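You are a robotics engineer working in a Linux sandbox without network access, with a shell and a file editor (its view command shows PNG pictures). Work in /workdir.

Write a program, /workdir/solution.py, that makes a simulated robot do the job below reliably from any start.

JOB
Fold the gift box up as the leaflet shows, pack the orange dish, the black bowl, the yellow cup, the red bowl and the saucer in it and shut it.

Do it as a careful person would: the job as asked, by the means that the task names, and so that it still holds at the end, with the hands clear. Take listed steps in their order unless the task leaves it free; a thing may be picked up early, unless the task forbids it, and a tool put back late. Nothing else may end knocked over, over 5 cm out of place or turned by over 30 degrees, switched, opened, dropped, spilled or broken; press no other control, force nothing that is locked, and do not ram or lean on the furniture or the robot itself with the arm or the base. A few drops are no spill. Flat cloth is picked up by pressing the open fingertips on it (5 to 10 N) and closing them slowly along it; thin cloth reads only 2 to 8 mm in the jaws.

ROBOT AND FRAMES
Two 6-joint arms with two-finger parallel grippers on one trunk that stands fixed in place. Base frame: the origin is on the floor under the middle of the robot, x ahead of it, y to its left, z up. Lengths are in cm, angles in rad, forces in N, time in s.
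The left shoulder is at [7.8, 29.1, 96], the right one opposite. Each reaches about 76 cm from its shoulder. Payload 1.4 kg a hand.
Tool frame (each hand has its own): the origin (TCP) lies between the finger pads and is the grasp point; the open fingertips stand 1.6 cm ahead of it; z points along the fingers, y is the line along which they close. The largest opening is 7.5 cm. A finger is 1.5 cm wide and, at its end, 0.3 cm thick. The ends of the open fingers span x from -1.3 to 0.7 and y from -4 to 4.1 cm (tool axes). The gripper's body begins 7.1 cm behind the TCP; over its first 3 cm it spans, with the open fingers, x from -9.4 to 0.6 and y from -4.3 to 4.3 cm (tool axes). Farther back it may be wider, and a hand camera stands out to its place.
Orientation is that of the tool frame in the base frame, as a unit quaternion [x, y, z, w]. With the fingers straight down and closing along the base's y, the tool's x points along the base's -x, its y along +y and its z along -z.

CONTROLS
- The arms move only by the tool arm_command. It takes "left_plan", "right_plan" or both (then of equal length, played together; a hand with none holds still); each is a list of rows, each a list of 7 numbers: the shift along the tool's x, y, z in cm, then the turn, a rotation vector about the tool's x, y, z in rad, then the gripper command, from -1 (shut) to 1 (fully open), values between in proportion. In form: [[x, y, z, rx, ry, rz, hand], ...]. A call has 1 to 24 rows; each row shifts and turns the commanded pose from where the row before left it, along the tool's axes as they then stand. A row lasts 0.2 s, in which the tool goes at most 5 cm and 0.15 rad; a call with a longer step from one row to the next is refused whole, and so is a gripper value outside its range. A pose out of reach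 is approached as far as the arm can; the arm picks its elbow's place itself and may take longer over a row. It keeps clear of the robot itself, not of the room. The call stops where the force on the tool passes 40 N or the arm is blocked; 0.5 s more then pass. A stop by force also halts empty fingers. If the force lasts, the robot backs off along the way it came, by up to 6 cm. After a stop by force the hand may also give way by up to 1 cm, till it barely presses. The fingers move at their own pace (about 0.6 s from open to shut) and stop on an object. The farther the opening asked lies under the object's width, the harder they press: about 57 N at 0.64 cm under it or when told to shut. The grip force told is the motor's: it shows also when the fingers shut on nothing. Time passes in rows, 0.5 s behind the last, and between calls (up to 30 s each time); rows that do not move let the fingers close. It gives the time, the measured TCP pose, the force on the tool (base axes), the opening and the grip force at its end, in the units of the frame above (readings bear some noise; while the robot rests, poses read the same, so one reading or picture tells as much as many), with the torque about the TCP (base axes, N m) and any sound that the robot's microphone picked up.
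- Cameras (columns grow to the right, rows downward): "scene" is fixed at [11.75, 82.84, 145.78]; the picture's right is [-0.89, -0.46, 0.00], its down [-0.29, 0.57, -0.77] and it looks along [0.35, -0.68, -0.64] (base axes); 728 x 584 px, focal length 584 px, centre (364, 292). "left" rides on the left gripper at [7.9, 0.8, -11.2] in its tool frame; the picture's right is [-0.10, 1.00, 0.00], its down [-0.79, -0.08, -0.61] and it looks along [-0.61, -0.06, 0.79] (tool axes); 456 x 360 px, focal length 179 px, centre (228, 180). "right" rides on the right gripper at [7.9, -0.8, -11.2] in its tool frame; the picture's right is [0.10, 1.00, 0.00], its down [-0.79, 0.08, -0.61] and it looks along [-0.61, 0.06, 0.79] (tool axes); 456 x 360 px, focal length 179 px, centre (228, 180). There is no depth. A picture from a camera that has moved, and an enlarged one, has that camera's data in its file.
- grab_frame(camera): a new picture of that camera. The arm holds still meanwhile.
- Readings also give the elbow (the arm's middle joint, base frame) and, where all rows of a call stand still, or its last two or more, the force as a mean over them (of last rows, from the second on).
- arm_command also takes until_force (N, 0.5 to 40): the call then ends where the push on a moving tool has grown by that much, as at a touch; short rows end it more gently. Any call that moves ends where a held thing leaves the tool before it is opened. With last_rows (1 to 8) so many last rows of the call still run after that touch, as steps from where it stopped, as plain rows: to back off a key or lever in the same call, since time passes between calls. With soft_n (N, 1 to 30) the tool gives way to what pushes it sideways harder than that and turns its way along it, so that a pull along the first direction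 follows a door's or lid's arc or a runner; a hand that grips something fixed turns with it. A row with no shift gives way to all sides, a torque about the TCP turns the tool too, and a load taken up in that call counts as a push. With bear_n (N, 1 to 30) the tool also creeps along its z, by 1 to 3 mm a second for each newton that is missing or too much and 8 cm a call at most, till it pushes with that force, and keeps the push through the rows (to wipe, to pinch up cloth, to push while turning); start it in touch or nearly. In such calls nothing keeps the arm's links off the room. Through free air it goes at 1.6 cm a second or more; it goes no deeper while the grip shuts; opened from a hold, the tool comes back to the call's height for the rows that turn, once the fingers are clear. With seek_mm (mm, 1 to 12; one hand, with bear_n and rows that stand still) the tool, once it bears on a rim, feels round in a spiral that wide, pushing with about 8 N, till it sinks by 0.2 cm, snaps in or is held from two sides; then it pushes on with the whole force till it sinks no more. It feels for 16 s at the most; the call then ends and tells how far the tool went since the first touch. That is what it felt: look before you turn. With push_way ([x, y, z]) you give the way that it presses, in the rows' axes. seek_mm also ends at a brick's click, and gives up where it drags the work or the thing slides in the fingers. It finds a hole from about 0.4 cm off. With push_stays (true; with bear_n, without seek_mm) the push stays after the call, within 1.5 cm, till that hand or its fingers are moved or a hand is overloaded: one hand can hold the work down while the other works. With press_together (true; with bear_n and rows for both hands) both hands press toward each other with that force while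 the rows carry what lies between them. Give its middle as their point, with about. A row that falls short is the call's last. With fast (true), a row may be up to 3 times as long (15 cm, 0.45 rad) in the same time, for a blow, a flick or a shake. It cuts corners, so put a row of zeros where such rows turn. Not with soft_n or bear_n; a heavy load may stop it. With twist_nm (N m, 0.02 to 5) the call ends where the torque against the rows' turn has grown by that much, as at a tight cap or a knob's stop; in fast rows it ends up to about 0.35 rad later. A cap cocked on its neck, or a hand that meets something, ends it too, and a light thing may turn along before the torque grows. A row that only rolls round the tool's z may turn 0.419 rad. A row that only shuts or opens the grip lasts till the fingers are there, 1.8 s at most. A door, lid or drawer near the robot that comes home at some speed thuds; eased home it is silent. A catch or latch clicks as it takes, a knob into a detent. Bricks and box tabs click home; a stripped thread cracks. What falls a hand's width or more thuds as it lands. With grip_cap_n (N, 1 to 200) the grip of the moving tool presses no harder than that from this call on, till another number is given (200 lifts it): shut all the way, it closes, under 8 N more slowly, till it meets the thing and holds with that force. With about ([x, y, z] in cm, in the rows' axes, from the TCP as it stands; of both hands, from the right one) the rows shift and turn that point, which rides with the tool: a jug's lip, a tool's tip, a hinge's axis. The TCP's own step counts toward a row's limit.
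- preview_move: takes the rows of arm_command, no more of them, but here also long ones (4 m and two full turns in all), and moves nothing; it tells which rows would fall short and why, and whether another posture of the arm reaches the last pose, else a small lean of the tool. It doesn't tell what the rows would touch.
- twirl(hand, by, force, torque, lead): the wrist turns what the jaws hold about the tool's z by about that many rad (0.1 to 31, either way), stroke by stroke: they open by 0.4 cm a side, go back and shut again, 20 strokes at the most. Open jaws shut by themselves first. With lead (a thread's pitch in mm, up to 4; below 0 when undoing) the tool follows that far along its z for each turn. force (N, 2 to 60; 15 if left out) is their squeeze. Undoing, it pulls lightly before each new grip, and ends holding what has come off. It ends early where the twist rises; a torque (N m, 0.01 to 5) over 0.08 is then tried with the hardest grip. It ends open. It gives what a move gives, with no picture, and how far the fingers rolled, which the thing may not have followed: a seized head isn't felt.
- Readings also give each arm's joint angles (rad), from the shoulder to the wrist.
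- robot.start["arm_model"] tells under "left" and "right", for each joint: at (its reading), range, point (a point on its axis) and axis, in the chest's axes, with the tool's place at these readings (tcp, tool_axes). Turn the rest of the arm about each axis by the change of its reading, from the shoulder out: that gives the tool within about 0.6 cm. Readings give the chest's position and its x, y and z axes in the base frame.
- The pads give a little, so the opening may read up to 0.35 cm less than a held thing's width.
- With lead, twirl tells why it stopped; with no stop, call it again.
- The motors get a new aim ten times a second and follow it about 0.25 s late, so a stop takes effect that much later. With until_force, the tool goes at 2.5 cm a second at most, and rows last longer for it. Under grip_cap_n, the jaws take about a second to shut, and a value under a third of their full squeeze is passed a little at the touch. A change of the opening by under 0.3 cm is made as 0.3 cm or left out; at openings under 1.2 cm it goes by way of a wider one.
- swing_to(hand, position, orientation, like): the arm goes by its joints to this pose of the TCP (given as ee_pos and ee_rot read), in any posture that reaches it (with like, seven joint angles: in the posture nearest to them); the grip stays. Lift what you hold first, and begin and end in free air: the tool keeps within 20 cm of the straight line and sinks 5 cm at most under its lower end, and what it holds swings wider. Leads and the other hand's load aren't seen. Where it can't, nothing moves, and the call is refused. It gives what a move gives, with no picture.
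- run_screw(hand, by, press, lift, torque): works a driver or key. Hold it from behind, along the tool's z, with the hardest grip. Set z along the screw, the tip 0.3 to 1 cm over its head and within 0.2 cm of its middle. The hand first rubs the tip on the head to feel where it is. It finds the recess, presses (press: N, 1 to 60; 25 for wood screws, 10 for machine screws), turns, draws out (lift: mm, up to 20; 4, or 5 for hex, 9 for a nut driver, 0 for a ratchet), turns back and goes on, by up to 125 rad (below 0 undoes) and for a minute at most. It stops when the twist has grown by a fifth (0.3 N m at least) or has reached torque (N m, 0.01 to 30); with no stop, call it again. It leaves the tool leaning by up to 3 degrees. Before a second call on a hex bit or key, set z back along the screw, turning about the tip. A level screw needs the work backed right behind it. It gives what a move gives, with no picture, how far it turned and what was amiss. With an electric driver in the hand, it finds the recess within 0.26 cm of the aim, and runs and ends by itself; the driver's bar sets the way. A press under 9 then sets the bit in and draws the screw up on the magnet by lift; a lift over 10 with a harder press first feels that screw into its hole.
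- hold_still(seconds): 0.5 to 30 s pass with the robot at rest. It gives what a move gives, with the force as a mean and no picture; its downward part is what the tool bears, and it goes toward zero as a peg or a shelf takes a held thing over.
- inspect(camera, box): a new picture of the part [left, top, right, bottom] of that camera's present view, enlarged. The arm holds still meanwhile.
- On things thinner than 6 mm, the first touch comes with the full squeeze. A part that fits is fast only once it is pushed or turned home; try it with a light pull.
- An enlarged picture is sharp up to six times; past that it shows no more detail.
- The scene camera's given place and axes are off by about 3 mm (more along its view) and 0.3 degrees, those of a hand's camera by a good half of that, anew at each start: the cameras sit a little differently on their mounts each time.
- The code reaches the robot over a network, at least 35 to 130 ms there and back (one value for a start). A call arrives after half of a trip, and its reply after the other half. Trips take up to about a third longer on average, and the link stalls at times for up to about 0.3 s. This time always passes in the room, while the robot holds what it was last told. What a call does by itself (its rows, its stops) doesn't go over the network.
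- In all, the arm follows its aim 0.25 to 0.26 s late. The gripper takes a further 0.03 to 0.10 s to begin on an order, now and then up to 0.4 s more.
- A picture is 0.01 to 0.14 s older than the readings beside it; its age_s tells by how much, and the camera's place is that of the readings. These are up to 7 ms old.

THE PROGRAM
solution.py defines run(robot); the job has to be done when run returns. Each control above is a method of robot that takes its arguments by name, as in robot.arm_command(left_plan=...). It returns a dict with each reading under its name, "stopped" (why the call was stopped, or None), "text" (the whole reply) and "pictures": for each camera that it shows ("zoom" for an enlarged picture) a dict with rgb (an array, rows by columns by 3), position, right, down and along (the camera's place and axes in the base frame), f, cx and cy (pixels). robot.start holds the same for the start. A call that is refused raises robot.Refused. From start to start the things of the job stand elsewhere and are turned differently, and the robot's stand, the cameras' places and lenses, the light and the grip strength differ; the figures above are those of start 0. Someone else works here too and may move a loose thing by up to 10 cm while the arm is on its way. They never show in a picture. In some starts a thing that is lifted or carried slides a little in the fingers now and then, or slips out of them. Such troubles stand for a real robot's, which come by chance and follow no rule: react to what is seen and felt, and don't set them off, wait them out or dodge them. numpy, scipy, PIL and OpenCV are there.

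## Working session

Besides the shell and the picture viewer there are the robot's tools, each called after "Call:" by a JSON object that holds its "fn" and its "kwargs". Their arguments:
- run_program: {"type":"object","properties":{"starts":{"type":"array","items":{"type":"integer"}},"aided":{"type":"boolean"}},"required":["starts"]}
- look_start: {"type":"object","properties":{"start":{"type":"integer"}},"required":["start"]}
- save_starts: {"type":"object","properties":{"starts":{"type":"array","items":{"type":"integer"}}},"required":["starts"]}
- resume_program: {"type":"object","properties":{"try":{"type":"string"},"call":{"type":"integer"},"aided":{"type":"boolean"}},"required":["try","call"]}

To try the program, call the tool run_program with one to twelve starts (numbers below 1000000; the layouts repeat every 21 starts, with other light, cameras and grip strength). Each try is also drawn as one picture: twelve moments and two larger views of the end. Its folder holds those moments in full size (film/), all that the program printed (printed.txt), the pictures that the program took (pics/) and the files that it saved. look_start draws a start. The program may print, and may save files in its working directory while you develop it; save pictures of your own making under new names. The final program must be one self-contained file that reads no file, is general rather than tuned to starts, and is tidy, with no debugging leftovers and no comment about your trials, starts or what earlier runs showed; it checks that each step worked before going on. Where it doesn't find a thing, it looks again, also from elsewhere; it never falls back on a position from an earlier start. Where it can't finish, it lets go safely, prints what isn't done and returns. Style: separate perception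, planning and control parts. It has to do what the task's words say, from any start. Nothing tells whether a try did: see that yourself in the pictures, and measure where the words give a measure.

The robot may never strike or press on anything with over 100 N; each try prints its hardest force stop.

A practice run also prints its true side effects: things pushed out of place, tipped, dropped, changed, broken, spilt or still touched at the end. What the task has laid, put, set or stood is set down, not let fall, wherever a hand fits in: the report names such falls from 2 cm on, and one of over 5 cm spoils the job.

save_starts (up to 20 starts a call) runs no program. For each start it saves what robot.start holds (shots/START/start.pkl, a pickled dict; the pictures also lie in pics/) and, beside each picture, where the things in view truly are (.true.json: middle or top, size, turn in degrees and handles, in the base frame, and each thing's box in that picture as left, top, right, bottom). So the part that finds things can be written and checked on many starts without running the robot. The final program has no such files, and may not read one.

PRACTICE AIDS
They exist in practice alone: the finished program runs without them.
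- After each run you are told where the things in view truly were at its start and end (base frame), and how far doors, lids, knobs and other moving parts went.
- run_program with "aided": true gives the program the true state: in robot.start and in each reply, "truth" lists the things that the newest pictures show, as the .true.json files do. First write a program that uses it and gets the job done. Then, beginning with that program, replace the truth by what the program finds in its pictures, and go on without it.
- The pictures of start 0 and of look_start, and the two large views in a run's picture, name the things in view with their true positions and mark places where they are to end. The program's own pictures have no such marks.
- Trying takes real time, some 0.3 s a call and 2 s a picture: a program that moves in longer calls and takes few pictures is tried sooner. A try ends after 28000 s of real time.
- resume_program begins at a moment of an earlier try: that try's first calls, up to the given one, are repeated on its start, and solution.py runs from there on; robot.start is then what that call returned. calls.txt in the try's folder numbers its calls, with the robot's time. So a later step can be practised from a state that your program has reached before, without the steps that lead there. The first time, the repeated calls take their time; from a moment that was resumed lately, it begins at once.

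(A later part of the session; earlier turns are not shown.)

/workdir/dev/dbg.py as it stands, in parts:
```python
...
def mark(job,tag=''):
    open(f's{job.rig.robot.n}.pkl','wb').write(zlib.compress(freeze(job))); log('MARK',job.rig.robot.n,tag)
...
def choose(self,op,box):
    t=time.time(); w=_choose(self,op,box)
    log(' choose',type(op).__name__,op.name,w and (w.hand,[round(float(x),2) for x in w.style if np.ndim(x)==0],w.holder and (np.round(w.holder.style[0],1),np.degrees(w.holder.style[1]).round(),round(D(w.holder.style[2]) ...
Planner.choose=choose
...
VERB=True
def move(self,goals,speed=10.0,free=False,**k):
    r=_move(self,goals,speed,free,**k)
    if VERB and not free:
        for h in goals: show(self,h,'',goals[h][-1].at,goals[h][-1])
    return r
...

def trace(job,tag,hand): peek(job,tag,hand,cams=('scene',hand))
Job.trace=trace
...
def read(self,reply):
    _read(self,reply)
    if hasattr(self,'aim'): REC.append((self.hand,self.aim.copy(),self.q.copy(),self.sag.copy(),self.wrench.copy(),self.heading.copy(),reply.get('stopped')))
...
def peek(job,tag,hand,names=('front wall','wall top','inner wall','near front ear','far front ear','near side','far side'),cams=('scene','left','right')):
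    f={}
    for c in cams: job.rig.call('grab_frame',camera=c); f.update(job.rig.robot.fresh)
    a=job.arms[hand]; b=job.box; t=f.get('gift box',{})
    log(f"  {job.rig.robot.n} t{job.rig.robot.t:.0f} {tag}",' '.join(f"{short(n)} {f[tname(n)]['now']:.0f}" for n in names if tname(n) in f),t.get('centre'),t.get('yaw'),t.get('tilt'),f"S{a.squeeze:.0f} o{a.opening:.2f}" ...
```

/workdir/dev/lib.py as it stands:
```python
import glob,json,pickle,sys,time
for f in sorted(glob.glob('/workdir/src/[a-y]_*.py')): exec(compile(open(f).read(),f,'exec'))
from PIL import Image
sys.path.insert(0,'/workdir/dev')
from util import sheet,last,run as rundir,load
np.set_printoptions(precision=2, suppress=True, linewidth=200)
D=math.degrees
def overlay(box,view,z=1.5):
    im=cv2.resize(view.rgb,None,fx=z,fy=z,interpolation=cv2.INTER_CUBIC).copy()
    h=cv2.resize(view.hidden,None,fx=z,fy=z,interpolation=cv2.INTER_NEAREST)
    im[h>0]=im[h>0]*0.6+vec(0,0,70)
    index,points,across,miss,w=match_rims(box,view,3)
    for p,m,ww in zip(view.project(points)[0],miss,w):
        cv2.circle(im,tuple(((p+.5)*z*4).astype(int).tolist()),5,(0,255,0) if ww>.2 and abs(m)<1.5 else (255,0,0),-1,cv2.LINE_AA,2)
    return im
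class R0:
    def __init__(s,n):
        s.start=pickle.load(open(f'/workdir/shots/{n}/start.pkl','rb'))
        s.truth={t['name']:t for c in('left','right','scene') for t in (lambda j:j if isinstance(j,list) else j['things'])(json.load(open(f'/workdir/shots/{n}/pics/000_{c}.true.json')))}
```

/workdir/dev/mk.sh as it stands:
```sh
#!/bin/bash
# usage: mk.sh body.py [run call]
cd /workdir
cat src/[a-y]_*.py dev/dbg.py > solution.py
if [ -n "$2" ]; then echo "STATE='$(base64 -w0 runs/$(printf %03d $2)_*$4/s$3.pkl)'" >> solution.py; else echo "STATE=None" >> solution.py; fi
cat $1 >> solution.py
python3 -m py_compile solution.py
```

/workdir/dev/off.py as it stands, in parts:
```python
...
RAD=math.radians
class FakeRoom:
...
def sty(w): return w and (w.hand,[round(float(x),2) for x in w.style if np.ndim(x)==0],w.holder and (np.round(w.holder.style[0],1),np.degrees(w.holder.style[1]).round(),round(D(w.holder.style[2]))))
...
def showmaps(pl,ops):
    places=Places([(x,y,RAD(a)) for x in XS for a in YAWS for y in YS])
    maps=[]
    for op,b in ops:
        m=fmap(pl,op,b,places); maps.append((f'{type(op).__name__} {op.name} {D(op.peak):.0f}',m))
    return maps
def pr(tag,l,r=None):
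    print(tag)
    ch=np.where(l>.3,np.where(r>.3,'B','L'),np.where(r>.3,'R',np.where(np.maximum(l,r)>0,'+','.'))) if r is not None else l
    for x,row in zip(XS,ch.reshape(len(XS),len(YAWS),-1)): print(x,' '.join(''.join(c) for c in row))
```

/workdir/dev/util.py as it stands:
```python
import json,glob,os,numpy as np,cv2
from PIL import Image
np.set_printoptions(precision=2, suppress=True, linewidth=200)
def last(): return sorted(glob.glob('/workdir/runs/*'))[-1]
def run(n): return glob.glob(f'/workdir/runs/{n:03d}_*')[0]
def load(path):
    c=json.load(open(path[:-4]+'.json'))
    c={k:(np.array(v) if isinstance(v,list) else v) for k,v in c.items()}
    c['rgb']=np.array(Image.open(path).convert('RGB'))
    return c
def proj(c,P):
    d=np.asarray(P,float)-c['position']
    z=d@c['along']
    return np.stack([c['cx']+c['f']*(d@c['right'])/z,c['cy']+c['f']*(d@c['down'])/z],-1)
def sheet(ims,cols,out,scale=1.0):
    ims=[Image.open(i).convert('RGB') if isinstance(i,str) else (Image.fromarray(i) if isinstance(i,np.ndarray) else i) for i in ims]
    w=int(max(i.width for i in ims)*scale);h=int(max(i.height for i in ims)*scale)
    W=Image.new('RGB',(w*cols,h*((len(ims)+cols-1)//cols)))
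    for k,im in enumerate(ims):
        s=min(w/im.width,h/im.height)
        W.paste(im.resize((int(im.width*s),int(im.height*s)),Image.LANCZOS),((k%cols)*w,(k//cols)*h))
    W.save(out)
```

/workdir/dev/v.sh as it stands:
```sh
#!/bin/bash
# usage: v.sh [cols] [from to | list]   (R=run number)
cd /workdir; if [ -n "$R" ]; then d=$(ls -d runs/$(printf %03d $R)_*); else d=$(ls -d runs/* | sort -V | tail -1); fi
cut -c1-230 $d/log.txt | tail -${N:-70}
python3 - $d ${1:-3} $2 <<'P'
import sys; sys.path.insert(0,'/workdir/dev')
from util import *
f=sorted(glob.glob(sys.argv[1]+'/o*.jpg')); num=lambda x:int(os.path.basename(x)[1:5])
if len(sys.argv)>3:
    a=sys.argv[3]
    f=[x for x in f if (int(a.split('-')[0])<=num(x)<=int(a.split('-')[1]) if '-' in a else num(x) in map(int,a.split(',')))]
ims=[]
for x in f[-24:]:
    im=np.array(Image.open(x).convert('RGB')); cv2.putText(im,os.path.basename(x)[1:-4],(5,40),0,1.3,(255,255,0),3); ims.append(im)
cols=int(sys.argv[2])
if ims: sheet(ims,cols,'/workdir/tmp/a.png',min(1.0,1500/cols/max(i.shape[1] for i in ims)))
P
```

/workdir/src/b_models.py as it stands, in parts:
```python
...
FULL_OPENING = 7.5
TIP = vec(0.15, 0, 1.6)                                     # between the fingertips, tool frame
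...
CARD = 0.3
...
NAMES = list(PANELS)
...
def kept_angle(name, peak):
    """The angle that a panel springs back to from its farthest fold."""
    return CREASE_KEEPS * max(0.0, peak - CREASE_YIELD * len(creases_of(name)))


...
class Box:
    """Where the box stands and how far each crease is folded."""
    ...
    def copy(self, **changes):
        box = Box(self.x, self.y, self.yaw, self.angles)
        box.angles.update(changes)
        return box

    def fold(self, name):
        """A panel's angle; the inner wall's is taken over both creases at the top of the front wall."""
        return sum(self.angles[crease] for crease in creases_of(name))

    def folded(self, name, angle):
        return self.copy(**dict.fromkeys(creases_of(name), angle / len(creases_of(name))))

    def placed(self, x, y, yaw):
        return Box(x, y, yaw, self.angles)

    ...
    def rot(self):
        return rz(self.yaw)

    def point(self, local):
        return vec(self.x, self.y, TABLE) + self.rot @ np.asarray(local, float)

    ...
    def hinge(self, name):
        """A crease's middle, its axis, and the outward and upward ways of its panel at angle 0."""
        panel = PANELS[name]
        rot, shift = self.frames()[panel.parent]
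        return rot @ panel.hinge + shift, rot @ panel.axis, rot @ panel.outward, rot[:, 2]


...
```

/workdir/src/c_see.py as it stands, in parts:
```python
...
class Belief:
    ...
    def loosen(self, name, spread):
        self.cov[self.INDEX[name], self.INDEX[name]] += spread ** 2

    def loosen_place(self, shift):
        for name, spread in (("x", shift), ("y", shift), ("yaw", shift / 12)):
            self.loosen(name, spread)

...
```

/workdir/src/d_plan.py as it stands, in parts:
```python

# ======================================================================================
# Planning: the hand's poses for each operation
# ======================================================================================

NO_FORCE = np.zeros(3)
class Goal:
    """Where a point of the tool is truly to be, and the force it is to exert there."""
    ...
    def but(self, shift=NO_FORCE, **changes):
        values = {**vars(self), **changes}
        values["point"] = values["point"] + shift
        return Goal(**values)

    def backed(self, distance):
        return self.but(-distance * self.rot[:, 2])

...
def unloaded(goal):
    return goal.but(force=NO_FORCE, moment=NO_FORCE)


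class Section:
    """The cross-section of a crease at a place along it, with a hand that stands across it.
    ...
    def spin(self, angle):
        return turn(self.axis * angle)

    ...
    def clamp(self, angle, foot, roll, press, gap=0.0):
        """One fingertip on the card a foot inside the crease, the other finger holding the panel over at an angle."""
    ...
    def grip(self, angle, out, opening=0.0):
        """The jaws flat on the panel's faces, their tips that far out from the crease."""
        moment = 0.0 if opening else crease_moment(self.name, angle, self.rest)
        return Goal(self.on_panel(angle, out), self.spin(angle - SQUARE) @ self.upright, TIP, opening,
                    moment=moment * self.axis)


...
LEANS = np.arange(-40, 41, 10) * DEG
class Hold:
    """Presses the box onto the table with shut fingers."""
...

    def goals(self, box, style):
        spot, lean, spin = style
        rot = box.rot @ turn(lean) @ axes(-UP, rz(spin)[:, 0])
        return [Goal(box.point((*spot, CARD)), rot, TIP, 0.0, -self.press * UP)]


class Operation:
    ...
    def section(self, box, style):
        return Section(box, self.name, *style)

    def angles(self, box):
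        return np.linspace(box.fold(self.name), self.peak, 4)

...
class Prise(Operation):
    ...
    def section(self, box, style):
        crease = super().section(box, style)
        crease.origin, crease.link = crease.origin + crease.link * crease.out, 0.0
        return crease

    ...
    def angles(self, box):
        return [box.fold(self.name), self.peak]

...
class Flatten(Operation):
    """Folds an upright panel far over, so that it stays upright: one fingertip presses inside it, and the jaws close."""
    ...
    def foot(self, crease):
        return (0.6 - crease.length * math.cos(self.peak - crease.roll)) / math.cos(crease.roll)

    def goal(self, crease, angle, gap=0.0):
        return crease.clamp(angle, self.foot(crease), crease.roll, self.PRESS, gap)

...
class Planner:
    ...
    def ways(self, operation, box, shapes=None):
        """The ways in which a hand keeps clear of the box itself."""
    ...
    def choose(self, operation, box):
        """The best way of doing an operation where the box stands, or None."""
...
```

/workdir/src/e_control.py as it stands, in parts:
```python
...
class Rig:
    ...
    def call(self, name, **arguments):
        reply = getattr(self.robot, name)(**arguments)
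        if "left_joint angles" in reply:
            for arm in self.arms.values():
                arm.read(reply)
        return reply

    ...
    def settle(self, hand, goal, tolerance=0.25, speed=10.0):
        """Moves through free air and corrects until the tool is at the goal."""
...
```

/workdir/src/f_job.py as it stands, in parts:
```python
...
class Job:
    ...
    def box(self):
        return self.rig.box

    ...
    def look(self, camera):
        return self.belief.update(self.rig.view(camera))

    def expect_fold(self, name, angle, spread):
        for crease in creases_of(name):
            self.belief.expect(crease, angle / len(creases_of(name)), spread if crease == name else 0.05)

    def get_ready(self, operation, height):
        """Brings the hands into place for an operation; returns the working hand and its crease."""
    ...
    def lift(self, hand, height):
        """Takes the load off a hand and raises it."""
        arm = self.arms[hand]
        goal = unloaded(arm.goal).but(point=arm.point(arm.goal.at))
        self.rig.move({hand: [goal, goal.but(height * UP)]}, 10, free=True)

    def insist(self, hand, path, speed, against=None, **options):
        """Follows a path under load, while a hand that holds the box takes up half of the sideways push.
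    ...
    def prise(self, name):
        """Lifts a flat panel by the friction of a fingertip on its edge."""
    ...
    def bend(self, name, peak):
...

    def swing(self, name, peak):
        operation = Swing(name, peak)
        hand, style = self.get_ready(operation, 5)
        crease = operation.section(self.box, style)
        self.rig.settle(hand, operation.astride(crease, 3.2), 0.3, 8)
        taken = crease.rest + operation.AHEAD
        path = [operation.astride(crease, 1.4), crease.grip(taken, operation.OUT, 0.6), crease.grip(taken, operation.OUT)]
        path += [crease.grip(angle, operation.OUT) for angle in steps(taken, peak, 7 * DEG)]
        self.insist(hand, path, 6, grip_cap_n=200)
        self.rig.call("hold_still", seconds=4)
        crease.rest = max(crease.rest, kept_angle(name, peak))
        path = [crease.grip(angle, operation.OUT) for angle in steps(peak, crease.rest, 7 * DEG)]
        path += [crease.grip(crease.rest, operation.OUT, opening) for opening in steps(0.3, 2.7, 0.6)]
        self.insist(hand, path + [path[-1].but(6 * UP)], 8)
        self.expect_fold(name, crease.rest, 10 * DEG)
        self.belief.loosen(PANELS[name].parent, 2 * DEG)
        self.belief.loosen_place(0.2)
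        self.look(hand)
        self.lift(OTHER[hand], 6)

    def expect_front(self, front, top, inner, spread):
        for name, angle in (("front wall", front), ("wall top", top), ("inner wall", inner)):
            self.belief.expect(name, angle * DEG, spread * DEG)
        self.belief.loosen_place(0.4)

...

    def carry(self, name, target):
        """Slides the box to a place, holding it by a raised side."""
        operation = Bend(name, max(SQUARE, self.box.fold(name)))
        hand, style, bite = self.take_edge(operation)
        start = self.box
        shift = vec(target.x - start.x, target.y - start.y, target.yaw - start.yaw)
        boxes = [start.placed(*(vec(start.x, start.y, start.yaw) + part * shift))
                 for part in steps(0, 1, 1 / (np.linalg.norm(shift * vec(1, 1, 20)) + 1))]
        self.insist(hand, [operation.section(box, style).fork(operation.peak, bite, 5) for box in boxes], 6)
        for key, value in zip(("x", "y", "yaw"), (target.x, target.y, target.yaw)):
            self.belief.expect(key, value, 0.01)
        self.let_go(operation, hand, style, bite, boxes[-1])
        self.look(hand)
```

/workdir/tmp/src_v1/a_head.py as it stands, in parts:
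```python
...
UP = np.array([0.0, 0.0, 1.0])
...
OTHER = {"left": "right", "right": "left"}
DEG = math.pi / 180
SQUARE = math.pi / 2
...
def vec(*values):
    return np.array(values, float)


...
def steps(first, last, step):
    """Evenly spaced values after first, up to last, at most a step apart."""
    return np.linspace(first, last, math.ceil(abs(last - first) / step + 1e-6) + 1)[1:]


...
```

```bash
cd /workdir && python3 - <<'P'
s=open('src/d_plan.py').read()
s=s.replace('''    def goals(self, box, style):
        crease = self.section(box, style)
        first, *others = self.angles(box)
        return [self.goal(crease, first, 0.6)]''','''    def stroke(self, crease, first):
        """Goals up to the peak, as far apart as the jaws' least step."""
        goals = [self.goal(crease, self.peak)]
        for angle in steps(self.peak, first, DEG):
            goal = self.goal(crease, angle)
            if goal.opening > goals[-1].opening + 0.31:
                goals.append(goal)
        return goals[::-1]

    def goals(self, box, style):
        crease = self.section(box, style)
        first, *others = self.angles(box)
        return [self.goal(crease, first, 0.6)]''')
open('src/d_plan.py','w').write(s)
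s=open('src/f_job.py').read()
s=s.replace('''    def swing(self, name, peak):''','''    def flatten(self, name, peak):
        operation = Flatten(name, peak)
        hand, style = self.get_ready(operation, 5)
        crease = operation.section(self.box, style)
        landing = operation.goal(crease, crease.rest, 0.6)
        self.rig.settle(hand, unloaded(landing).but(UP), 0.2, 8)
        self.rig.move({hand: [unloaded(landing).but(moment=NO_FORCE), landing]}, 4, dwell=1)
        self.trace("landed", hand, name)
        path = operation.stroke(crease, crease.rest)
        for part in (path[:-6], path[-6:-3], path[-3:]):
            self.insist(hand, part, 1.5, grip_cap_n=200, dwell=1)
            self.trace("closed", hand, name)
        self.rig.call("hold_still", seconds=4)
        crease.rest = max(crease.rest, kept_angle(name, peak))
        path = operation.stroke(crease, crease.rest)[::-1] + [operation.goal(crease, crease.rest, 1.0)]
        self.insist(hand, path + [unloaded(path[-1]), unloaded(path[-1]).backed(5).but(UP)], 6)
        self.trace("free", hand, name)
        self.expect_fold(name, crease.rest, 8 * DEG)
        self.belief.loosen_place(0.6)
        self.look(hand)

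    def swing(self, name, peak):''')
open('src/f_job.py','w').write(s)
s=open('dev/dbg.py').read()
s=s.replace("def trace(job,tag,hand): peek(job,tag,hand,cams=('scene',hand))","def trace(job,tag,hand,*names): peek(job,tag,hand,*([names] if names else []),cams=('scene',hand))")
open('dev/dbg.py','w').write(s)
P
cat > tmp/e24.py <<'P'
CHEAT=True; VERB=False
def main(job):
    job.expect_front(90,90,90,1)
    job.carry('near side',job.box.placed(39,-17,RAD(5))); mark(job,'carried')
    job.swing('far back ear',RAD(148)); mark(job,'ear')
    for n,p in(('near wing',152),('far wing',152),('flap',165)):
        job.prise(n); 
        job.bend(n,RAD(112)); mark(job,n+' bent')
        job.flatten(n,RAD(p)); mark(job,n+' flat')
P
dev/mk.sh tmp/e24.py 47 251
```

```text
(no output)
```

Call:
{"fn": "resume_program", "kwargs": {"try": "047_start10", "call": 251, "aided": true}}

```text
start 10: the program ran to its end; ended at 474 s after 24 calls; force stops 0; side effects: none; picture: runs/048_start10/film.png
truly, at the start (base frame, cm): gift box middle [40.1, -16.2, 74.1], turned 5.0 degrees; orange dish middle [41.8, -42.2, 74.9], turned -41.0 degrees; gift box inside top [40.1, -16.0, 74.3], turned 5.0 degrees; black bowl middle [30.1, -39.9, 75.0], turned -173.0 degrees; yellow cup middle [54.6, -53.0, 75.1], turned 9.0 degrees; red bowl middle [59.4, 13.5, 75.0], turned -95.0 degrees; saucer middle [48.7, 35.3, 74.8], turned -85.0 degrees; gift box lid flap middle [37.4, 15.9, 74.1], turned to 0.0 degrees (shut 90.0, open 0.0); gift box left front ear middle [30.4, -28.3, 74.1], turned to -0.0 degrees (shut 90.0, open 0.0); gift box left lid wing middle [28.6, 5.2, 74.1], turned to 0.0 degrees (shut 90.0, open 0.0); gift box lid middle [38.3, 5.7, 74.1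], turned to 0.0 degrees (shut 90.0, open 0.0); gift box inner wall middle [41.5, -33.1, 74.1], turned to -0.0 degrees (shut 90.0, open 0.0); gift box right lid wing middle [47.9, 6.8, 74.1], turned to 0.0 degrees (shut 90.0, open 0.0); gift box wall top middle [41.3, -30.3, 74.1], turned to -0.0 degrees (shut 90.0, open 0.0); gift box front wall middle [41.0, -27.4, 74.1], turned to -0.0 degrees (shut 90.0, open 0.0)
truly, at the end (base frame, cm): gift box middle [39.3, -17.2, 74.2], turned 7.0 degrees; orange dish middle [41.8, -42.2, 74.9], turned -41.0 degrees; gift box inside top [39.3, -17.0, 74.3], turned 7.0 degrees; black bowl middle [30.1, -39.9, 75.0], turned -173.0 degrees; yellow cup middle [54.6, -53.0, 75.1], turned 9.0 degrees; red bowl middle [59.4, 13.5, 75.0], turned -95.0 degrees; gift box lid middle [36.6, 4.6, 74.1], turned to 0.8 degrees (shut 90.0, open 0.0); gift box right back ear middle [43.5, -8.0, 76.8], turned to 84.7 degrees (shut 90.0, open 0.0); gift box lid flap middle [35.4, 14.7, 74.2], turned to 0.2 degrees (shut 90.0, open 0.0); gift box back wall middle [37.9, -6.0, 74.2], turned to -1.0 degrees (shut 90.0, open 0.0); gift box left back ear middle [33.0, -9.4, 76.8], turned to 86.5 degrees (shut 90.0, open 0.0); gift box right side middle [47.4, -16.2, 76.8], turned to 90.0 degrees (shut 90.0, open 0.0); gift box left lid wing middle [27.0, 3.7, 74.2], turned to 0.2 degrees (shut 90.0, open 0.0); gift box right lid wing middle [46.2, 6.1, 74.2], turned to 1.1 degrees (shut 90.0, open 0.0); gift box left side middle [31.2, -18.2, 76.8], turned to 89.9 degrees (shut 90.0, open 0.0); gift box wall top middle [40.3, -25.5, 79.3], turned to 90.4 degrees (shut 90.0, open 0.0)
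truly, parts that move: gift box lid flap turns from 90 (shut) to 0 (open) degrees: 0 at the start, 0 to 0.2 on the way, 0.2 at the end; gift box left front ear turns from 90 (shut) to 0 (open) degrees: -0 at the start, -0 to 89.6 on the way, 89.6 at the end; gift box left lid wing turns from 90 (shut) to 0 (open) degrees: 0 at the start, 0 to 0.2 on the way, 0.2 at the end; gift box lid turns from 90 (shut) to 0 (open) degrees: 0 at the start, 0 to 2 on the way, 0.8 at the end; gift box inner wall turns from 90 (shut) to 0 (open) degrees: -0 at the start, -0 to 105.7 on the way, 88.7 at the end; gift box right lid wing turns from 90 (shut) to 0 (open) degrees: 0 at the start, 0 to 1.1 on the way, 1.1 at the end; gift box wall top turns from 90 (shut) to 0 (open) degrees: -0 at the start, -0 to 90.5 on the way, 90.4 at the end; gift box front wall turns from 90 (shut) to 0 (open) degrees: -0 at the start, -0 to 89.7 on the way, 89.4 at the end
```

```bash
cd /workdir && dev/v.sh 4
```

```text
 choose Bend near side ('right', [0.0, 1.0, 0.0], None) 0.2s
253 t427 look sh0.95/89/1 box 40.6,-12.8,19/40.9,-13.0,19 fw 90/89 wt 90/90 iw 90/89 ns 86/89 nfe 88/90 nbe 87/86 fs 87/89 ffe 88/90 fbe -12
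261 t438 look sh0.96/109/1 box 38.4,-17.0,6/38.5,-17.2,6 fw 90/89 wt 90/90 iw 90/89 ns 92/90 nfe 88 nbe 87/86 fs 87/89 ffe 88/90 fbe -12/-12
MARK 261 carried
 choose Swing far back ear ('right', [0.67, -1.0, 1.57], (array([ 0, 25]), array([-22.,   0.,   0.]), 180)) 0.9s
264 t447 look sh0.90/184/2 box 38.5,-17.1,5/38.5,-17.2,6 fw 90 wt 90 iw 90 ns 92/90 nfe 88 nbe 87/86 fs 87/89 ffe 88 fbe -12/-12
268 t455 look sh0.94/141/3 box 38.4,-17.0,6/38.5,-17.2,6 fw 90 wt 90 iw 90 ns 91 nfe 88 nbe 87/86 fs 87/89 ffe 88/90 fbe -12/-12
274 t472 look sh0.95/119/9 box 38.9,-17.1,6/39.3,-17.2,7 fw 90 wt 90 iw 90 ns 91/90 nfe 88 nbe 87/86 fs 86/90 ffe 88 fbe 83/85
MARK 275 ear
 choose Prise near wing None 0.2s
Traceback (most recent call last):
  File "solution.py", line 1958, in run
    main(JOB)
    ~~~~^^^^^
  File "solution.py", line 1992, in main
    job.prise(n);
    ~~~~~~~~~^^^
  File "solution.py", line 1686, in prise
    hand, style = self.get_ready(operation, 4)
                  ~~~~~~~~~~~~~~^^^^^^^^^^^^^^
  File "solution.py", line 1639, in get_ready
    raise Failed(f"no way to reach the {operation.name}")
sol.Failed: no way to reach the near wing
```

```bash
cd /workdir && cat > tmp/e24.py <<'P'
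CHEAT=True; VERB=False
def main(job):
    job.carry('near side',job.box.placed(41,-17,RAD(-2))); mark(job,'carried')
    for n,p in(('near wing',152),('far wing',152),('flap',165)):
        job.prise(n); 
        job.bend(n,RAD(112)); mark(job,n+' bent')
        job.flatten(n,RAD(p)); mark(job,n+' flat')
P
dev/mk.sh tmp/e24.py 48 275
```

```text
(no output)
```

Call:
{"fn": "resume_program", "kwargs": {"try": "048_start10", "call": 275, "aided": true}}

```text
start 10: the program ran to its end; ended at 728 s after 139 calls; force stops 0; side effects: none; picture: runs/049_start10/film.png
truly, at the start (base frame, cm): gift box middle [40.1, -16.2, 74.1], turned 5.0 degrees; orange dish middle [41.8, -42.2, 74.9], turned -41.0 degrees; gift box inside top [40.1, -16.0, 74.3], turned 5.0 degrees; black bowl middle [30.1, -39.9, 75.0], turned -173.0 degrees; yellow cup middle [54.6, -53.0, 75.1], turned 9.0 degrees; red bowl middle [59.4, 13.5, 75.0], turned -95.0 degrees; saucer middle [48.7, 35.3, 74.8], turned -85.0 degrees; gift box lid flap middle [37.4, 15.9, 74.1], turned to 0.0 degrees (shut 90.0, open 0.0); gift box left front ear middle [30.4, -28.3, 74.1], turned to -0.0 degrees (shut 90.0, open 0.0); gift box left lid wing middle [28.6, 5.2, 74.1], turned to 0.0 degrees (shut 90.0, open 0.0); gift box lid middle [38.3, 5.7, 74.1], turned to 0.0 degrees (shut 90.0, open 0.0); gift box inner wall middle [41.5, -33.1, 74.1], turned to -0.0 degrees (shut 90.0, open 0.0); gift box right lid wing middle [47.9, 6.8, 74.1], turned to 0.0 degrees (shut 90.0, open 0.0); gift box wall top middle [41.3, -30.3, 74.1], turned to -0.0 degrees (shut 90.0, open 0.0); gift box front wall middle [41.0, -27.4, 74.1], turned to -0.0 degrees (shut 90.0, open 0.0)
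truly, at the end (base frame, cm): gift box middle [39.7, -15.6, 74.2], turned -3.0 degrees; orange dish middle [41.8, -42.2, 74.9], turned -41.0 degrees; gift box inside top [39.7, -15.4, 74.3], turned -3.0 degrees; black bowl middle [30.1, -39.9, 75.0], turned -173.0 degrees; yellow cup middle [54.6, -53.0, 75.1], turned 9.0 degrees; red bowl middle [59.4, 13.5, 75.0], turned -95.0 degrees; saucer middle [48.7, 35.3, 74.8], turned -85.0 degrees; gift box left lid wing middle [32.2, 7.1, 75.9], turned to 63.2 degrees (shut 90.0, open 0.0); gift box lid middle [40.7, 6.3, 74.1], turned to 0.0 degrees (shut 90.0, open 0.0); gift box lid flap middle [41.1, 15.4, 76.1], turned to 64.9 degrees (shut 90.0, open 0.0); gift box right lid wing middle [49.3, 6.3, 75.9], turned to 64.1 degrees (shut 90.0, open 0.0); gift box back wall middle [40.2, -4.3, 74.2], turned to -0.0 degrees (shut 90.0, open 0.0); gift box left back ear middle [34.9, -6.8, 76.6], turned to 85.7 degrees (shut 90.0, open 0.0); gift box right back ear middle [45.4, -7.2, 76.7], turned to 83.7 degrees (shut 90.0, open 0.0); gift box left side middle [31.6, -15.2, 76.7], turned to 91.1 degrees (shut 90.0, open 0.0); gift box right side middle [47.9, -15.9, 76.7], turned to 89.8 degrees (shut 90.0, open 0.0)
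truly, parts that move: gift box lid flap turns from 90 (shut) to 0 (open) degrees: 0 at the start, 0 to 113.3 on the way, 64.9 at the end; gift box left front ear turns from 90 (shut) to 0 (open) degrees: -0 at the start, -0 to 89.6 on the way, 89.6 at the end; gift box left lid wing turns from 90 (shut) to 0 (open) degrees: 0 at the start, 0 to 110.7 on the way, 63.2 at the end; gift box lid turns from 90 (shut) to 0 (open) degrees: 0 at the start, -0.1 to 2 on the way, 0 at the end; gift box inner wall turns from 90 (shut) to 0 (open) degrees: -0 at the start, -0 to 88.9 on the way, 88.9 at the end; gift box right lid wing turns from 90 (shut) to 0 (open) degrees: 0 at the start, 0 to 112.1 on the way, 64.1 at the end; gift box wall top turns from 90 (shut) to 0 (open) degrees: -0 at the start, -0 to 90.5 on the way, 90.2 at the end; gift box front wall turns from 90 (shut) to 0 (open) degrees: -0 at the start, -0 to 89.5 on the way, 89.4 at the end
```

```bash
cd /workdir && dev/v.sh 4 | sed -E 's/ (fw|wt|iw|ns|nfe|nbe|fs|ffe|fbe) (8|9)[0-9](±[0-9]+)?(\/[0-9]+)?//g'
```

```text
 choose Bend near side ('right', [0.0, 1.0, 0.0], None) 0.2s
278 t483 look sh0.95/104/4 box 39.0,-17.1,7/39.3,-17.2,7
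285 t492 look sh0.90/127/1 box 40.5,-17.0,-1/40.7,-17.3,-1
   CHEAT ['near side'] True
MARK 285 carried
 choose Prise near wing ('left', [-0.4, 1.0, 0.35], None) 0.1s
288 t502 look sh0.92/109/6 box 40.6,-17.2,-1/40.7,-17.3,-1
291 STOP stopped in row 7 (left hand): the held thing left the tool; the commanded p
297 STOP stopped in row 3 (left hand): the held thing left the tool; the commanded p
299 t528 look sh0.94/103/3 box 40.4,-17.5,-0/40.6,-17.3,0 nw 20±3/20
 choose Bend near wing ('left', [-0.4, 1.0, 0.0], None) 0.3s
301 t531 look sh0.95/108/2 box 40.5,-17.4,-0/40.6,-17.3,0 nw 20±2/20
309 t550 look sh0.95/123/1 box 40.9,-17.7,0/41.0,-17.5,0 nw 63/64
MARK 309 near wing bent
 choose Flatten near wing ('left', [-0.4, 1.0, 0.17, 0.49], None) 0.7s
311 t553 look sh0.85/110/1 box 41.0,-17.7,0/41.0,-17.5,0 nw 63/64
  315 t557 landed nw 64 [41.0, -17.5, 74.2] 0.0 0 S0 o7.11 [-4.  21.5  0.3] [-4.3 21.6  0.5] [ -0.   0. -17.]
  318 t559 closed nw 65 [41.4, -17.7, 74.2] -2.0 0 S0 o3.94 [-5.7 21.9  0.3] [-4.3 21.6  0.5] [ -0.   0. -17.]
  321 t562 closed nw 68 [41.5, -17.7, 74.2] -2.0 0 S10 o2.96 [-6.2 22.   0.9] [-4.3 21.6  0.5] [  0.   0. -18.]
  324 t565 closed nw 82 [41.5, -17.7, 74.2] -2.0 0 S11 o1.90 [-6.  21.8  1.7] [-4.3 21.6  0.5] [ -0.   0. -20.]
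  328 t574 free nw 64 [41.7, -17.6, 74.2] -2.0 0 S0 o6.04 [-2.3 22.4  5.8] [-2.  22.5  5.8] [ 0.  0. -0.]
329 t574 look sh0.88/113/13 box 41.7,-17.6,-2/41.7,-17.6,-2 nw 65/64
MARK 329 near wing flat
 choose Prise far wing ('left', [-3.25, -1.0, -0.35], None) 0.1s
331 t577 look sh0.91/135/6 box 41.8,-17.5,-2/41.7,-17.6,-2 nw 64/64
342 t602 look sh0.92/115/3 box 41.4,-17.4,-1/41.5,-17.5,-1 nw 64/63 fw 16/18
 choose Bend far wing ('left', [-3.25, -1.0, -0.17], None) 0.2s
344 t605 look sh0.97/124/3 box 41.4,-17.5,-1/41.5,-17.5,-1 nw 63/63 fw 17/18
352 t624 look sh0.94/139/3 box 40.5,-17.1,-1/40.3,-17.2,-2 nw 63/63 fw 64/64
MARK 352 far wing bent
 choose Flatten far wing ('right', [0.4, 1.0, 0.0, 0.79], None) 0.7s
355 t634 look sh0.96/64/13 box 40.3,-17.0,-2/40.3,-17.2,-2 nw 63/63 fw 63/64
  361 t639 landed fw 64 [40.3, -17.2, 74.2] -2.0 0 S0 o6.32 [ 4.8 22.1  0.4] [ 5.1 21.6  0.5] [  0.  -0. -17.]
  364 t642 closed fw 64 [40.5, -17.1, 74.2] -2.0 0 S0 o3.28 [ 5.1 22.2  0.4] [ 5.1 21.6  0.5] [  1.  -1. -17.]
  367 t644 closed fw 64 [40.5, -17.0, 74.2] -2.0 0 S0 o2.07 [ 5.  22.3  0.4] [ 5.1 21.6  0.5] [  0.  -1. -16.]
  370 t646 closed fw 64 [40.6, -17.0, 74.2] -2.0 0 S0 o1.07 [ 5.1 22.3  0.4] [ 5.1 21.6  0.5] [ -0.  -1. -15.]
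  374 t655 free fw 64 [40.4, -17.0, 74.2] -2.0 0 S0 o5.78 [ 1.7 21.6  5.2] [ 1.5 21.6  5. ] [-2. -0.  1.]
375 t655 look sh0.96/70/16 box 40.2,-16.7,-2/40.4,-17.0,-2 nw 63/63 fw 65±2/64
MARK 375 far wing flat
 choose Prise flap ('left', [-3.55, -1.0, -0.17], None) 0.1s
378 t665 look sh0.92/119/3 box 40.2,-16.8,-2/40.4,-17.0,-2 nw 63/63 fw 65/64
386 t686 look sh0.95/98/3 box 40.3,-16.3,-2/40.3,-16.6,-2 flap 21±2/20 nw 63/63 fw 65/64
 choose Bend flap ('left', [0.0, -1.0, 0.0], None) 0.2s
388 t688 look sh0.97/111/2 box 40.2,-16.3,-2/40.3,-16.6,-2 flap 20/20 nw 63/63 fw 65/64
394 t706 look sh0.95/137/2 box 39.8,-15.9,-2/39.8,-16.3,-2 flap 64/65 nw 63/63 fw 65/64
MARK 394 flap bent
 choose Flatten flap ('left', [-3.55, -1.0, -0.17, 0.63], None) 0.5s
396 t708 look sh0.96/107/6 box 39.8,-16.0,-3/39.8,-16.3,-2 flap 64/65 nw 63/63 fw 65/64
  400 t712 landed flap 65 [39.8, -16.3, 74.2] -2.0 0 S0 o7.41 [-3.4 25.5  0.4] [-3.5 26.   0.6] [  0.   0. -16.]
  403 t715 closed flap 65 [39.8, -15.7, 74.2] -3.0 0 S0 o3.09 [-3.4 26.1  0.4] [-3.5 26.   0.6] [ -0.   0. -17.]
  406 t717 closed flap 65 [39.8, -15.6, 74.2] -3.0 0 S0 o2.14 [-3.5 26.2  0.4] [-3.5 26.   0.6] [ -0.   0. -16.]
  409 t719 closed flap 65 [39.7, -15.6, 74.2] -3.0 0 S0 o1.02 [-3.5 26.3  0.3] [-3.5 26.   0.6] [ -0.   0. -16.]
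  413 t728 free flap 65 [39.7, -15.6, 74.2] -3.0 0 S0 o6.15 [-4.6 23.1  5.4] [-4.4 23.1  5.6] [ 0. -0.  1.]
414 t728 look sh0.91/117/20 box 39.5,-15.5,-3/39.7,-15.6,-3 flap 66/65 nw 63/63 fw 64/64
MARK 414 flap flat
```

```bash
cd /workdir && python3 - <<'P'
s=open('src/d_plan.py').read()
s=s.replace('''        return crease.clamp(angle, self.foot(crease), crease.roll, self.PRESS, gap)''','''        roll = float(np.interp(angle / DEG, (65, 115), (6 * DEG, crease.roll)))
        return crease.clamp(angle, self.foot(crease), roll, self.PRESS, gap)''')
open('src/d_plan.py','w').write(s)
P
cat > tmp/e24.py <<'P'
CHEAT=True; VERB=False
def main(job):
    for n,p in(('near wing',152),('far wing',152),('flap',165)):
        job.flatten(n,RAD(p)); mark(job,n+' flat')
P
cat >> dev/v.sh <<'P'
P
sed -i 's#^cut -c1-230 $d/log.txt | tail -${N:-70}#sed -E "${Q:+s/ (fw|wt|iw|ns|nfe|nbe|fs|ffe|fbe) (8[3-9]|9[0-3])(±[0-9]+)?(\\/[0-9]+)?//g}" $d/log.txt | cut -c1-230 | tail -${N:-70}#' dev/v.sh
dev/mk.sh tmp/e24.py 49 414
```

```text
(no output)
```

Call:
{"fn": "resume_program", "kwargs": {"try": "049_start10", "call": 414, "aided": true}}

```text
start 10: the program ran to its end; ended at 805 s after 63 calls; force stops 0; side effects: none; picture: runs/050_start10/film.png
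truly, at the start (base frame, cm): gift box middle [40.1, -16.2, 74.1], turned 5.0 degrees; orange dish middle [41.8, -42.2, 74.9], turned -41.0 degrees; gift box inside top [40.1, -16.0, 74.3], turned 5.0 degrees; black bowl middle [30.1, -39.9, 75.0], turned -173.0 degrees; yellow cup middle [54.6, -53.0, 75.1], turned 9.0 degrees; red bowl middle [59.4, 13.5, 75.0], turned -95.0 degrees; saucer middle [48.7, 35.3, 74.8], turned -85.0 degrees; gift box lid flap middle [37.4, 15.9, 74.1], turned to 0.0 degrees (shut 90.0, open 0.0); gift box left front ear middle [30.4, -28.3, 74.1], turned to -0.0 degrees (shut 90.0, open 0.0); gift box left lid wing middle [28.6, 5.2, 74.1], turned to 0.0 degrees (shut 90.0, open 0.0); gift box lid middle [38.3, 5.7, 74.1], turned to 0.0 degrees (shut 90.0, open 0.0); gift box inner wall middle [41.5, -33.1, 74.1], turned to -0.0 degrees (shut 90.0, open 0.0); gift box right lid wing middle [47.9, 6.8, 74.1], turned to 0.0 degrees (shut 90.0, open 0.0); gift box wall top middle [41.3, -30.3, 74.1], turned to -0.0 degrees (shut 90.0, open 0.0); gift box front wall middle [41.0, -27.4, 74.1], turned to -0.0 degrees (shut 90.0, open 0.0)
truly, at the end (base frame, cm): gift box middle [39.6, -15.2, 74.2], turned -3.0 degrees; orange dish middle [41.8, -42.2, 74.9], turned -41.0 degrees; gift box inside top [39.6, -15.0, 74.3], turned -3.0 degrees; black bowl middle [30.1, -39.9, 75.0], turned -173.0 degrees; yellow cup middle [54.6, -53.0, 75.1], turned 9.0 degrees; red bowl middle [59.4, 13.5, 75.0], turned -95.0 degrees; saucer middle [48.7, 35.3, 74.8], turned -85.0 degrees; gift box left lid wing middle [32.4, 7.5, 76.0], turned to 69.9 degrees (shut 90.0, open 0.0); gift box lid flap middle [41.1, 14.8, 76.3], turned to 92.1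 degrees (shut 90.0, open 0.0); gift box lid middle [40.7, 6.7, 74.1], turned to 0.0 degrees (shut 90.0, open 0.0); gift box right lid wing middle [48.7, 6.7, 76.1], turned to 83.0 degrees (shut 90.0, open 0.0); gift box back wall middle [40.2, -3.9, 74.2], turned to -0.0 degrees (shut 90.0, open 0.0); gift box left back ear middle [34.8, -6.4, 76.6], turned to 85.6 degrees (shut 90.0, open 0.0); gift box right back ear middle [45.4, -6.8, 76.7], turned to 83.6 degrees (shut 90.0, open 0.0); gift box left side middle [31.5, -14.8, 76.7], turned to 91.0 degrees (shut 90.0, open 0.0); gift box right side middle [47.8, -15.6, 76.7], turned to 89.8 degrees (shut 90.0, open 0.0)
truly, parts that move: gift box lid flap turns from 90 (shut) to 0 (open) degrees: 0 at the start, 0 to 157.2 on the way, 92.1 at the end; gift box left front ear turns from 90 (shut) to 0 (open) degrees: -0 at the start, -0 to -0 on the way, -0 at the end; gift box left lid wing turns from 90 (shut) to 0 (open) degrees: 0 at the start, 0 to 120.9 on the way, 69.9 at the end; gift box lid turns from 90 (shut) to 0 (open) degrees: 0 at the start, -0.1 to 0.8 on the way, 0 at the end; gift box inner wall turns from 90 (shut) to 0 (open) degrees: -0 at the start, -0 to 88.9 on the way, 88.9 at the end; gift box right lid wing turns from 90 (shut) to 0 (open) degrees: 0 at the start, 0 to 142.6 on the way, 83 at the end; gift box wall top turns from 90 (shut) to 0 (open) degrees: -0 at the start, -0 to 90.4 on the way, 90.1 at the end; gift box front wall turns from 90 (shut) to 0 (open) degrees: -0 at the start, -0 to 89.5 on the way, 89.4 at the end
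```

```bash
cd /workdir && Q=1 dev/v.sh 4
```

```text
 choose Flatten near wing ('left', [-0.4, 1.0, 0.17, 0.49], None) 0.6s
416 t734 look sh0.91/106/3 box 39.7,-15.6,-3/39.7,-15.6,-3 flap 66/65 nw 63/63 fw 64/64
  422 t738 landed nw 63 [39.7, -15.6, 74.2] -3.0 0 S0 o6.44 [-4.3 21.4  0.2] [-4.3 21.6  0.4] [  0.   0. -18.]
  425 t742 closed nw 100 [39.6, -15.5, 74.2] -2.0 0 S0 o3.84 [-4.7 21.7  0.3] [-4.3 21.6  0.5] [ -0.   0. -16.]
  428 t744 closed nw 116 [39.6, -15.5, 74.2] -2.0 0 S0 o2.81 [-4.8 21.7  0.3] [-4.3 21.6  0.5] [ -0.   0. -16.]
  431 t745 closed nw 121 [39.7, -15.6, 74.2] -3.0 0 S3 o1.80 [-5.2 21.7  0.3] [-4.3 21.6  0.5] [  0.   0. -16.]
  435 t754 free nw 70 [39.7, -15.6, 74.2] -3.0 0 S0 o5.54 [-2.9 22.1  6.2] [-2.8 22.4  6.2] [ 0.  1. -1.]
436 t754 look sh0.86/120/9 box 39.8,-15.4,-3/39.7,-15.6,-3 flap 66/65 nw 68/70 fw 64/64
MARK 436 near wing flat
 choose Flatten far wing ('left', [0.4, -1.0, -0.17, 0.63], None) 0.7s
438 t758 look sh0.94/119/2 box 39.8,-15.4,-3/39.7,-15.6,-3 flap 65/65 nw 67/70 fw 64/64
  443 t762 landed fw 64 [39.7, -15.6, 74.2] -3.0 0 S0 o6.04 [ 4.6 21.6  0.3] [ 4.6 21.6  0.4] [  0.  -0. -18.]
  446 t766 closed fw 111 [39.8, -15.5, 74.2] -3.0 0 S0 o3.45 [ 4.5 21.5  0.2] [ 4.6 21.6  0.6] [  0.   0. -16.]
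  449 t768 closed fw 125 [39.8, -15.5, 74.2] -3.0 0 S0 o2.45 [ 4.5 21.5  0.1] [ 4.6 21.6  0.6] [ -1.   1. -14.]
  452 t770 closed fw 142 [39.7, -15.5, 74.2] -3.0 0 S2 o1.51 [ 4.8 21.4  0.2] [ 4.6 21.6  0.6] [ -2.   1. -13.]
  456 t779 free [39.7, -15.4, 74.2] -3.0 0 S0 o5.42 [ 3.3 22.5  6.2] [ 2.8 22.4  6.1] [-1. -0. -0.]
457 t779 look sh0.88/136/2 box 39.6,-15.4,-3/39.7,-15.4,-3 flap 65/65 nw 67/70 fw 80/83
MARK 457 far wing flat
 choose Flatten flap ('left', [-3.55, -1.0, -0.17, 0.63], None) 0.6s
459 t784 look sh0.94/118/7 box 39.7,-15.2,-3/39.7,-15.4,-3 flap 65/65 nw 67/70 fw 80/83
  463 t787 landed flap 65 [39.7, -15.4, 74.2] -3.0 0 S0 o6.90 [-3.8 26.   0.2] [-3.5 26.   0.5] [ -0.   0. -16.]
  466 t792 closed flap 122 [39.6, -15.1, 74.2] -3.0 0 S0 o3.15 [-3.7 26.5  0.4] [-3.6 26.   0.6] [ -0.   0. -16.]
  469 t793 closed flap 139 [39.6, -15.1, 74.2] -3.0 0 S0 o2.07 [-3.8 26.6  0.4] [-3.6 26.   0.6] [ -0.  -1. -15.]
  472 t795 closed flap 157 [39.6, -15.1, 74.2] -3.0 0 S11 o1.10 [-3.8 27.   0.4] [-3.6 26.   0.6] [ -0.  -0. -16.]
  476 t805 free flap 92 [39.6, -15.2, 74.2] -3.0 0 S0 o5.90 [-4.6 24.   5.9] [-4.4 23.8  5.9] [-0. -0.  2.]
477 t805 look sh0.94/108/3 box 39.5,-15.0,-3/39.6,-15.2,-3 flap 88/92 nw 67/70 fw 80/83
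MARK 477 flap flat
```

```bash
cd /workdir && python3 - <<'P'
s=open('src/d_plan.py').read()
s=s.replace('''        return (0.6 - crease.length * math.cos(self.peak - crease.roll)) / math.cos(crease.roll)''','''        return min(4.6, FULL_OPENING - 0.75 - crease.length * math.cos(crease.rest - 6 * DEG))''')
s=s.replace('''

# ======================================================================================
# Planning: reach, clearance''','''

class Lift(Operation):
    """Folds the back wall up, lifting the lid by a wing."""

    holding = Hold([(x, y) for x in (-4, 0, 4) for y in (-4, 0)], 10.0)
    touched = ["near wing", "far wing"]
    OUT, FLEX = 2.2, 8 * DEG

    def __init__(self, peak=80 * DEG):
        super().__init__("back wall", peak)

    def styles(self, box):
        for name in self.touched:
            onward = np.sign(box.hinge(name)[1] @ box.rot[:, 1])
            tilts = vec(30, 40, 50) * DEG * np.sign(box.hinge(name)[2] @ box.rot[:, 0])
            yield from itertools.product([name], onward * vec(0, 2), (1, -1), -np.abs(tilts) * onward * np.sign(tilts) * 1)

    def awkwardness(self, style):
        return abs(abs(style[3]) - self.peak / 2)

    def support(self, box, style):
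        return [box.point((0, 0, 0))]

    def shape(self, box, angle):
        flex = self.FLEX * min(1.0, (angle - box.fold("back wall")) / (13 * DEG))
        return box.copy(**{"back wall": angle, "lid": box.fold("lid") + flex})

    def shapes(self, box):
        return [self.shape(box, angle) for angle in self.angles(box)]

    def goal(self, box, style, angle, opening=0.0):
        wing = Section(self.shape(box, angle), *style)
        goal = wing.grip(wing.rest, self.OUT, opening)
        return goal if opening else goal.but(force=1.6 * wing.up)

    def goals(self, box, style):
        first, *others = self.angles(box)
        return [self.goal(box, style, first, 2.4)] + [self.goal(box, style, angle) for angle in others]


class Shut(Operation):
    """Pushes the raised lid over and down with shut fingers."""

    holding = Hold([(x, -5.5) for x in (-4, 0, 4)], 8.0)
    touched = ["lid", "flap"]
    OUT, ROLL, HELD = 13.5, -25 * DEG, 125 * DEG

    def __init__(self):
        super().__init__("lid", math.pi)

    def styles(self, box):
        return itertools.product((-3, 0, 3), (1, -1), LEANS[2:-2])

    def support(self, box, style):
        return [box.point((0, 0, 0))]

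    def shape(self, box, angle):
        rest = box.fold("back wall") + box.fold("lid")
        back = min(SQUARE, box.fold("back wall") + 0.75 * (angle - rest))
        return box.copy(**{"back wall": back, "lid": angle - back})

    def angles(self, box):
        return np.linspace(box.fold("back wall") + box.fold("lid"), self.HELD, 4)

    def shapes(self, box):
        return [self.shape(box, angle) for angle in self.angles(box)]

    def goal(self, box, style, angle):
        wall = Section(box, "back wall", *style)
        roll = float(np.interp(angle / DEG, (90, 150), (self.ROLL, 0)))
        corner = self.shape(box, angle).hinge("lid")[0] + style[0] * wall.axis
        lid, finger = wall.spin(angle), wall.spin(max(angle, SQUARE + roll))
        tip = corner + lid @ wall.out * self.panel.length - finger @ wall.out * (self.panel.length - self.OUT)
        return Goal(tip - finger @ UP * (CARD / 2 + 0.2), wall.spin(roll) @ wall.upright, TIP, 0.0, 1.4 * lid[:, 2])

    def goals(self, box, style):
        first, *others = [self.goal(box, style, angle) for angle in self.angles(box)]
        return [first.but(box.rot @ vec(0, 1.5, 0))] + others


# ======================================================================================
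# Planning: reach, clearance''')
open('src/d_plan.py','w').write(s)
P
cat > tmp/t7.py <<'P'
exec(open('/workdir/dev/off.py').read())
pl=Planner(FakeRoom(23))
b=Box(39.6,-15.2,RAD(-3)).copy(**{n:SQUARE for n in NAMES[1:] if n not in('back wall','lid')})
for n in('near wing','far wing'):
    at,ax,out,up=b.hinge(n); print(n,b.rot.T@ax,b.rot.T@out)
    for lean in (.5,-.5):
        s=Section(b,n,0,1,lean); print(lean,b.rot.T@s.grip(s.rest,2).rot[:,2])
P
python3 tmp/t7.py
```

```text
near wing [-0.  1.  0.] [-1.  0.  0.]
0.5 [ 0.   -0.48 -0.88]
-0.5 [-0.    0.48 -0.88]
far wing [ 0. -1.  0.] [ 1. -0.  0.]
0.5 [-0.    0.48 -0.88]
-0.5 [ 0.   -0.48 -0.88]
```

```bash
cd /workdir && python3 - <<'P'
s=open('src/d_plan.py').read()
a=s.index('        for name in self.touched:\n            onward'); b=s.index('    def awkwardness(self, style):\n        return abs(abs(style[3])')
s=s[:a]+'''        for name, onward in zip(self.touched, (1, -1)):
            yield from itertools.product([name], onward * vec(0, 2), (1, -1), onward * vec(20, 30, 40, 50) * DEG)

'''+s[b:]
open('src/d_plan.py','w').write(s)
s=open('src/f_job.py').read()
s=s.replace('''    def carry(self, name, target):''','''    def raise_back(self):
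        operation = Lift()
        hand, style = self.get_ready(operation, 6)
        box = self.box
        first = box.fold("back wall")
        astride = operation.goal(box, style, first, 2.4)
        self.rig.move({hand: [astride.backed(4.5)]}, 8, free=True)
        self.rig.settle(hand, astride, 0.3, 8)
        self.insist(hand, [astride.but(opening=1.0), astride.but(opening=0.0)], 5, dwell=2, grip_cap_n=200)
        self.trace("gripped", hand, "back wall", "lid", style[0])
        self.insist(hand, [operation.goal(box, style, angle) for angle in steps(first, operation.peak, 4 * DEG)], 7)
        self.trace("lifted", hand, "back wall", "lid", style[0])
        self.rig.call("hold_still", seconds=4)
        rest = kept_angle("back wall", operation.peak)
        box = box.folded("back wall", rest)
        path = [unloaded(operation.goal(box, style, angle)) for angle in steps(operation.peak, rest, 5 * DEG)]
        path += [operation.goal(box, style, rest, opening) for opening in (0.6, 1.2, 2.4)]
        self.insist(hand, path + [path[-1].backed(6)], 8)
        self.trace("free", hand, "back wall", "lid", style[0])
        self.expect_fold("back wall", rest, 6 * DEG)
        self.belief.loosen("lid", 4 * DEG)
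        self.belief.loosen_place(0.3)
        self.look(hand)
        self.lift(OTHER[hand], 8)

    def shut(self):
        operation = Shut()
        hand, style = self.get_ready(operation, 5)
        box = self.box
        names = ("back wall", "lid", "near wing", "far wing", "flap")
        self.rig.settle(hand, unloaded(operation.goals(box, style)[0]), 0.4, 8)
        first, *_, held = operation.angles(box)
        cuts = [first, 90 * DEG, held, *(vec(135, 145, 155, 165, 175, 180) * DEG)]
        for a, b in zip(cuts, cuts[1:]):
            self.insist(hand, [operation.goal(box, style, angle) for angle in steps(a, b, 3 * DEG)], 8)
            self.trace(f"{b / DEG:.0f}", hand, *names)
            if b == held:
                away = self.arms[OTHER[hand]].goal
                self.rig.move({OTHER[hand]: [unloaded(away).but(UP), unloaded(away).but(box.rot @ vec(0, -3, 7)),
                                             unloaded(away).but(box.rot @ vec(0, -14, 9))]}, 12, free=True)
        mark(self, "down")
        for press in (4, 8):
            self.insist(hand, [operation.goal(box, style, math.pi).but(force=-press * UP)], 5, dwell=2)
            self.trace(f"press {press}", hand, *names)
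        self.rig.call("hold_still", seconds=5)
        self.insist(hand, [unloaded(operation.goal(box, style, angle)) for angle in steps(math.pi, 150 * DEG, 3 * DEG)], 4)
        self.trace("free", hand, *names)

    def carry(self, name, target):''')
open('src/f_job.py','w').write(s)
s=open('dev/dbg.py').read()
s=s.replace("[round(float(x),2) for x in w.style if np.ndim(x)==0]","[x if isinstance(x,str) else round(float(x),2) for x in w.style if np.ndim(x)==0]")
open('dev/dbg.py','w').write(s)
s=open('dev/off.py').read()
s=s.replace("[round(float(x),2) for x in w.style if np.ndim(x)==0]","[x if isinstance(x,str) else round(float(x),2) for x in w.style if np.ndim(x)==0]")
open('dev/off.py','w').write(s)
P
cat > tmp/t7.py <<'P'
exec(open('/workdir/dev/off.py').read())
pl=Planner(FakeRoom(23))
b=Box(39.6,-15.2,RAD(-3)).copy(**{n:SQUARE for n in NAMES[1:] if n not in('back wall','lid')})
print(sty(pl.choose(Lift(),b)), len(pl.ways(Lift(),b)))
b2=b.copy(**{'back wall':RAD(44)})
print(sty(pl.choose(Shut(),b2)), len(pl.ways(Shut(),b2)), len(pl.ways(Shut().holding,b2,Shut().shapes(b2))))
for tag,m in showmaps(pl,[(Lift(),b),(Shut(),b2)]): pr(tag,m['left'],m['right'])
P
python3 tmp/t7.py
```

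```text
None 38
None 56 0
Lift back wall 80
32 .......... .........+ ........++ ........+. ..........
35 .......... .......... ........++ .......... ..........
38 .......... .......... ........++ .......... ..........
41 .......... .......... .........+ .......+.. ..........
44 +......... .......... .........+ .......+.. ..........
47 .......... .......... .......... .......+.. ..........
50 .......... .......... .......... .......... ..........
53 .......... .......... .......... .......... ..........
Shut lid 180
32 LLLLLLLLL. LLLLLLLLL. LLLLLLLLLR LLLLLLLLRR LLLLLLBBRR
35 LLLLLLLL.. LLLLLLLL.. LLLLLLLL.R LLLLLLLLRR LLLLLLBRRR
38 LLLLLLLL.. LLLLLLLL.. LLLLLLLL.+ LLLLLLL+RR LLLLLLBRRR
41 LLLLLLL... LLLLLLL+.. LLLLLLL... LLLLLLL.RR LLLLLLBRRR
44 ..LLLLL... LLLLLLL... LLLLLLL... LLLLLL+.RR LLLLLLRRRR
47 .......... LLLLLL.... LLLLLL.... LLLLLL..RR LLLLLLRRRR
50 .......... LLLLL..... LLLLL..... LLLLL....R LLLLL.RRRR
53 .......... ..LL...... LLLL...... LLLL.....R LLLL..+RRR
```

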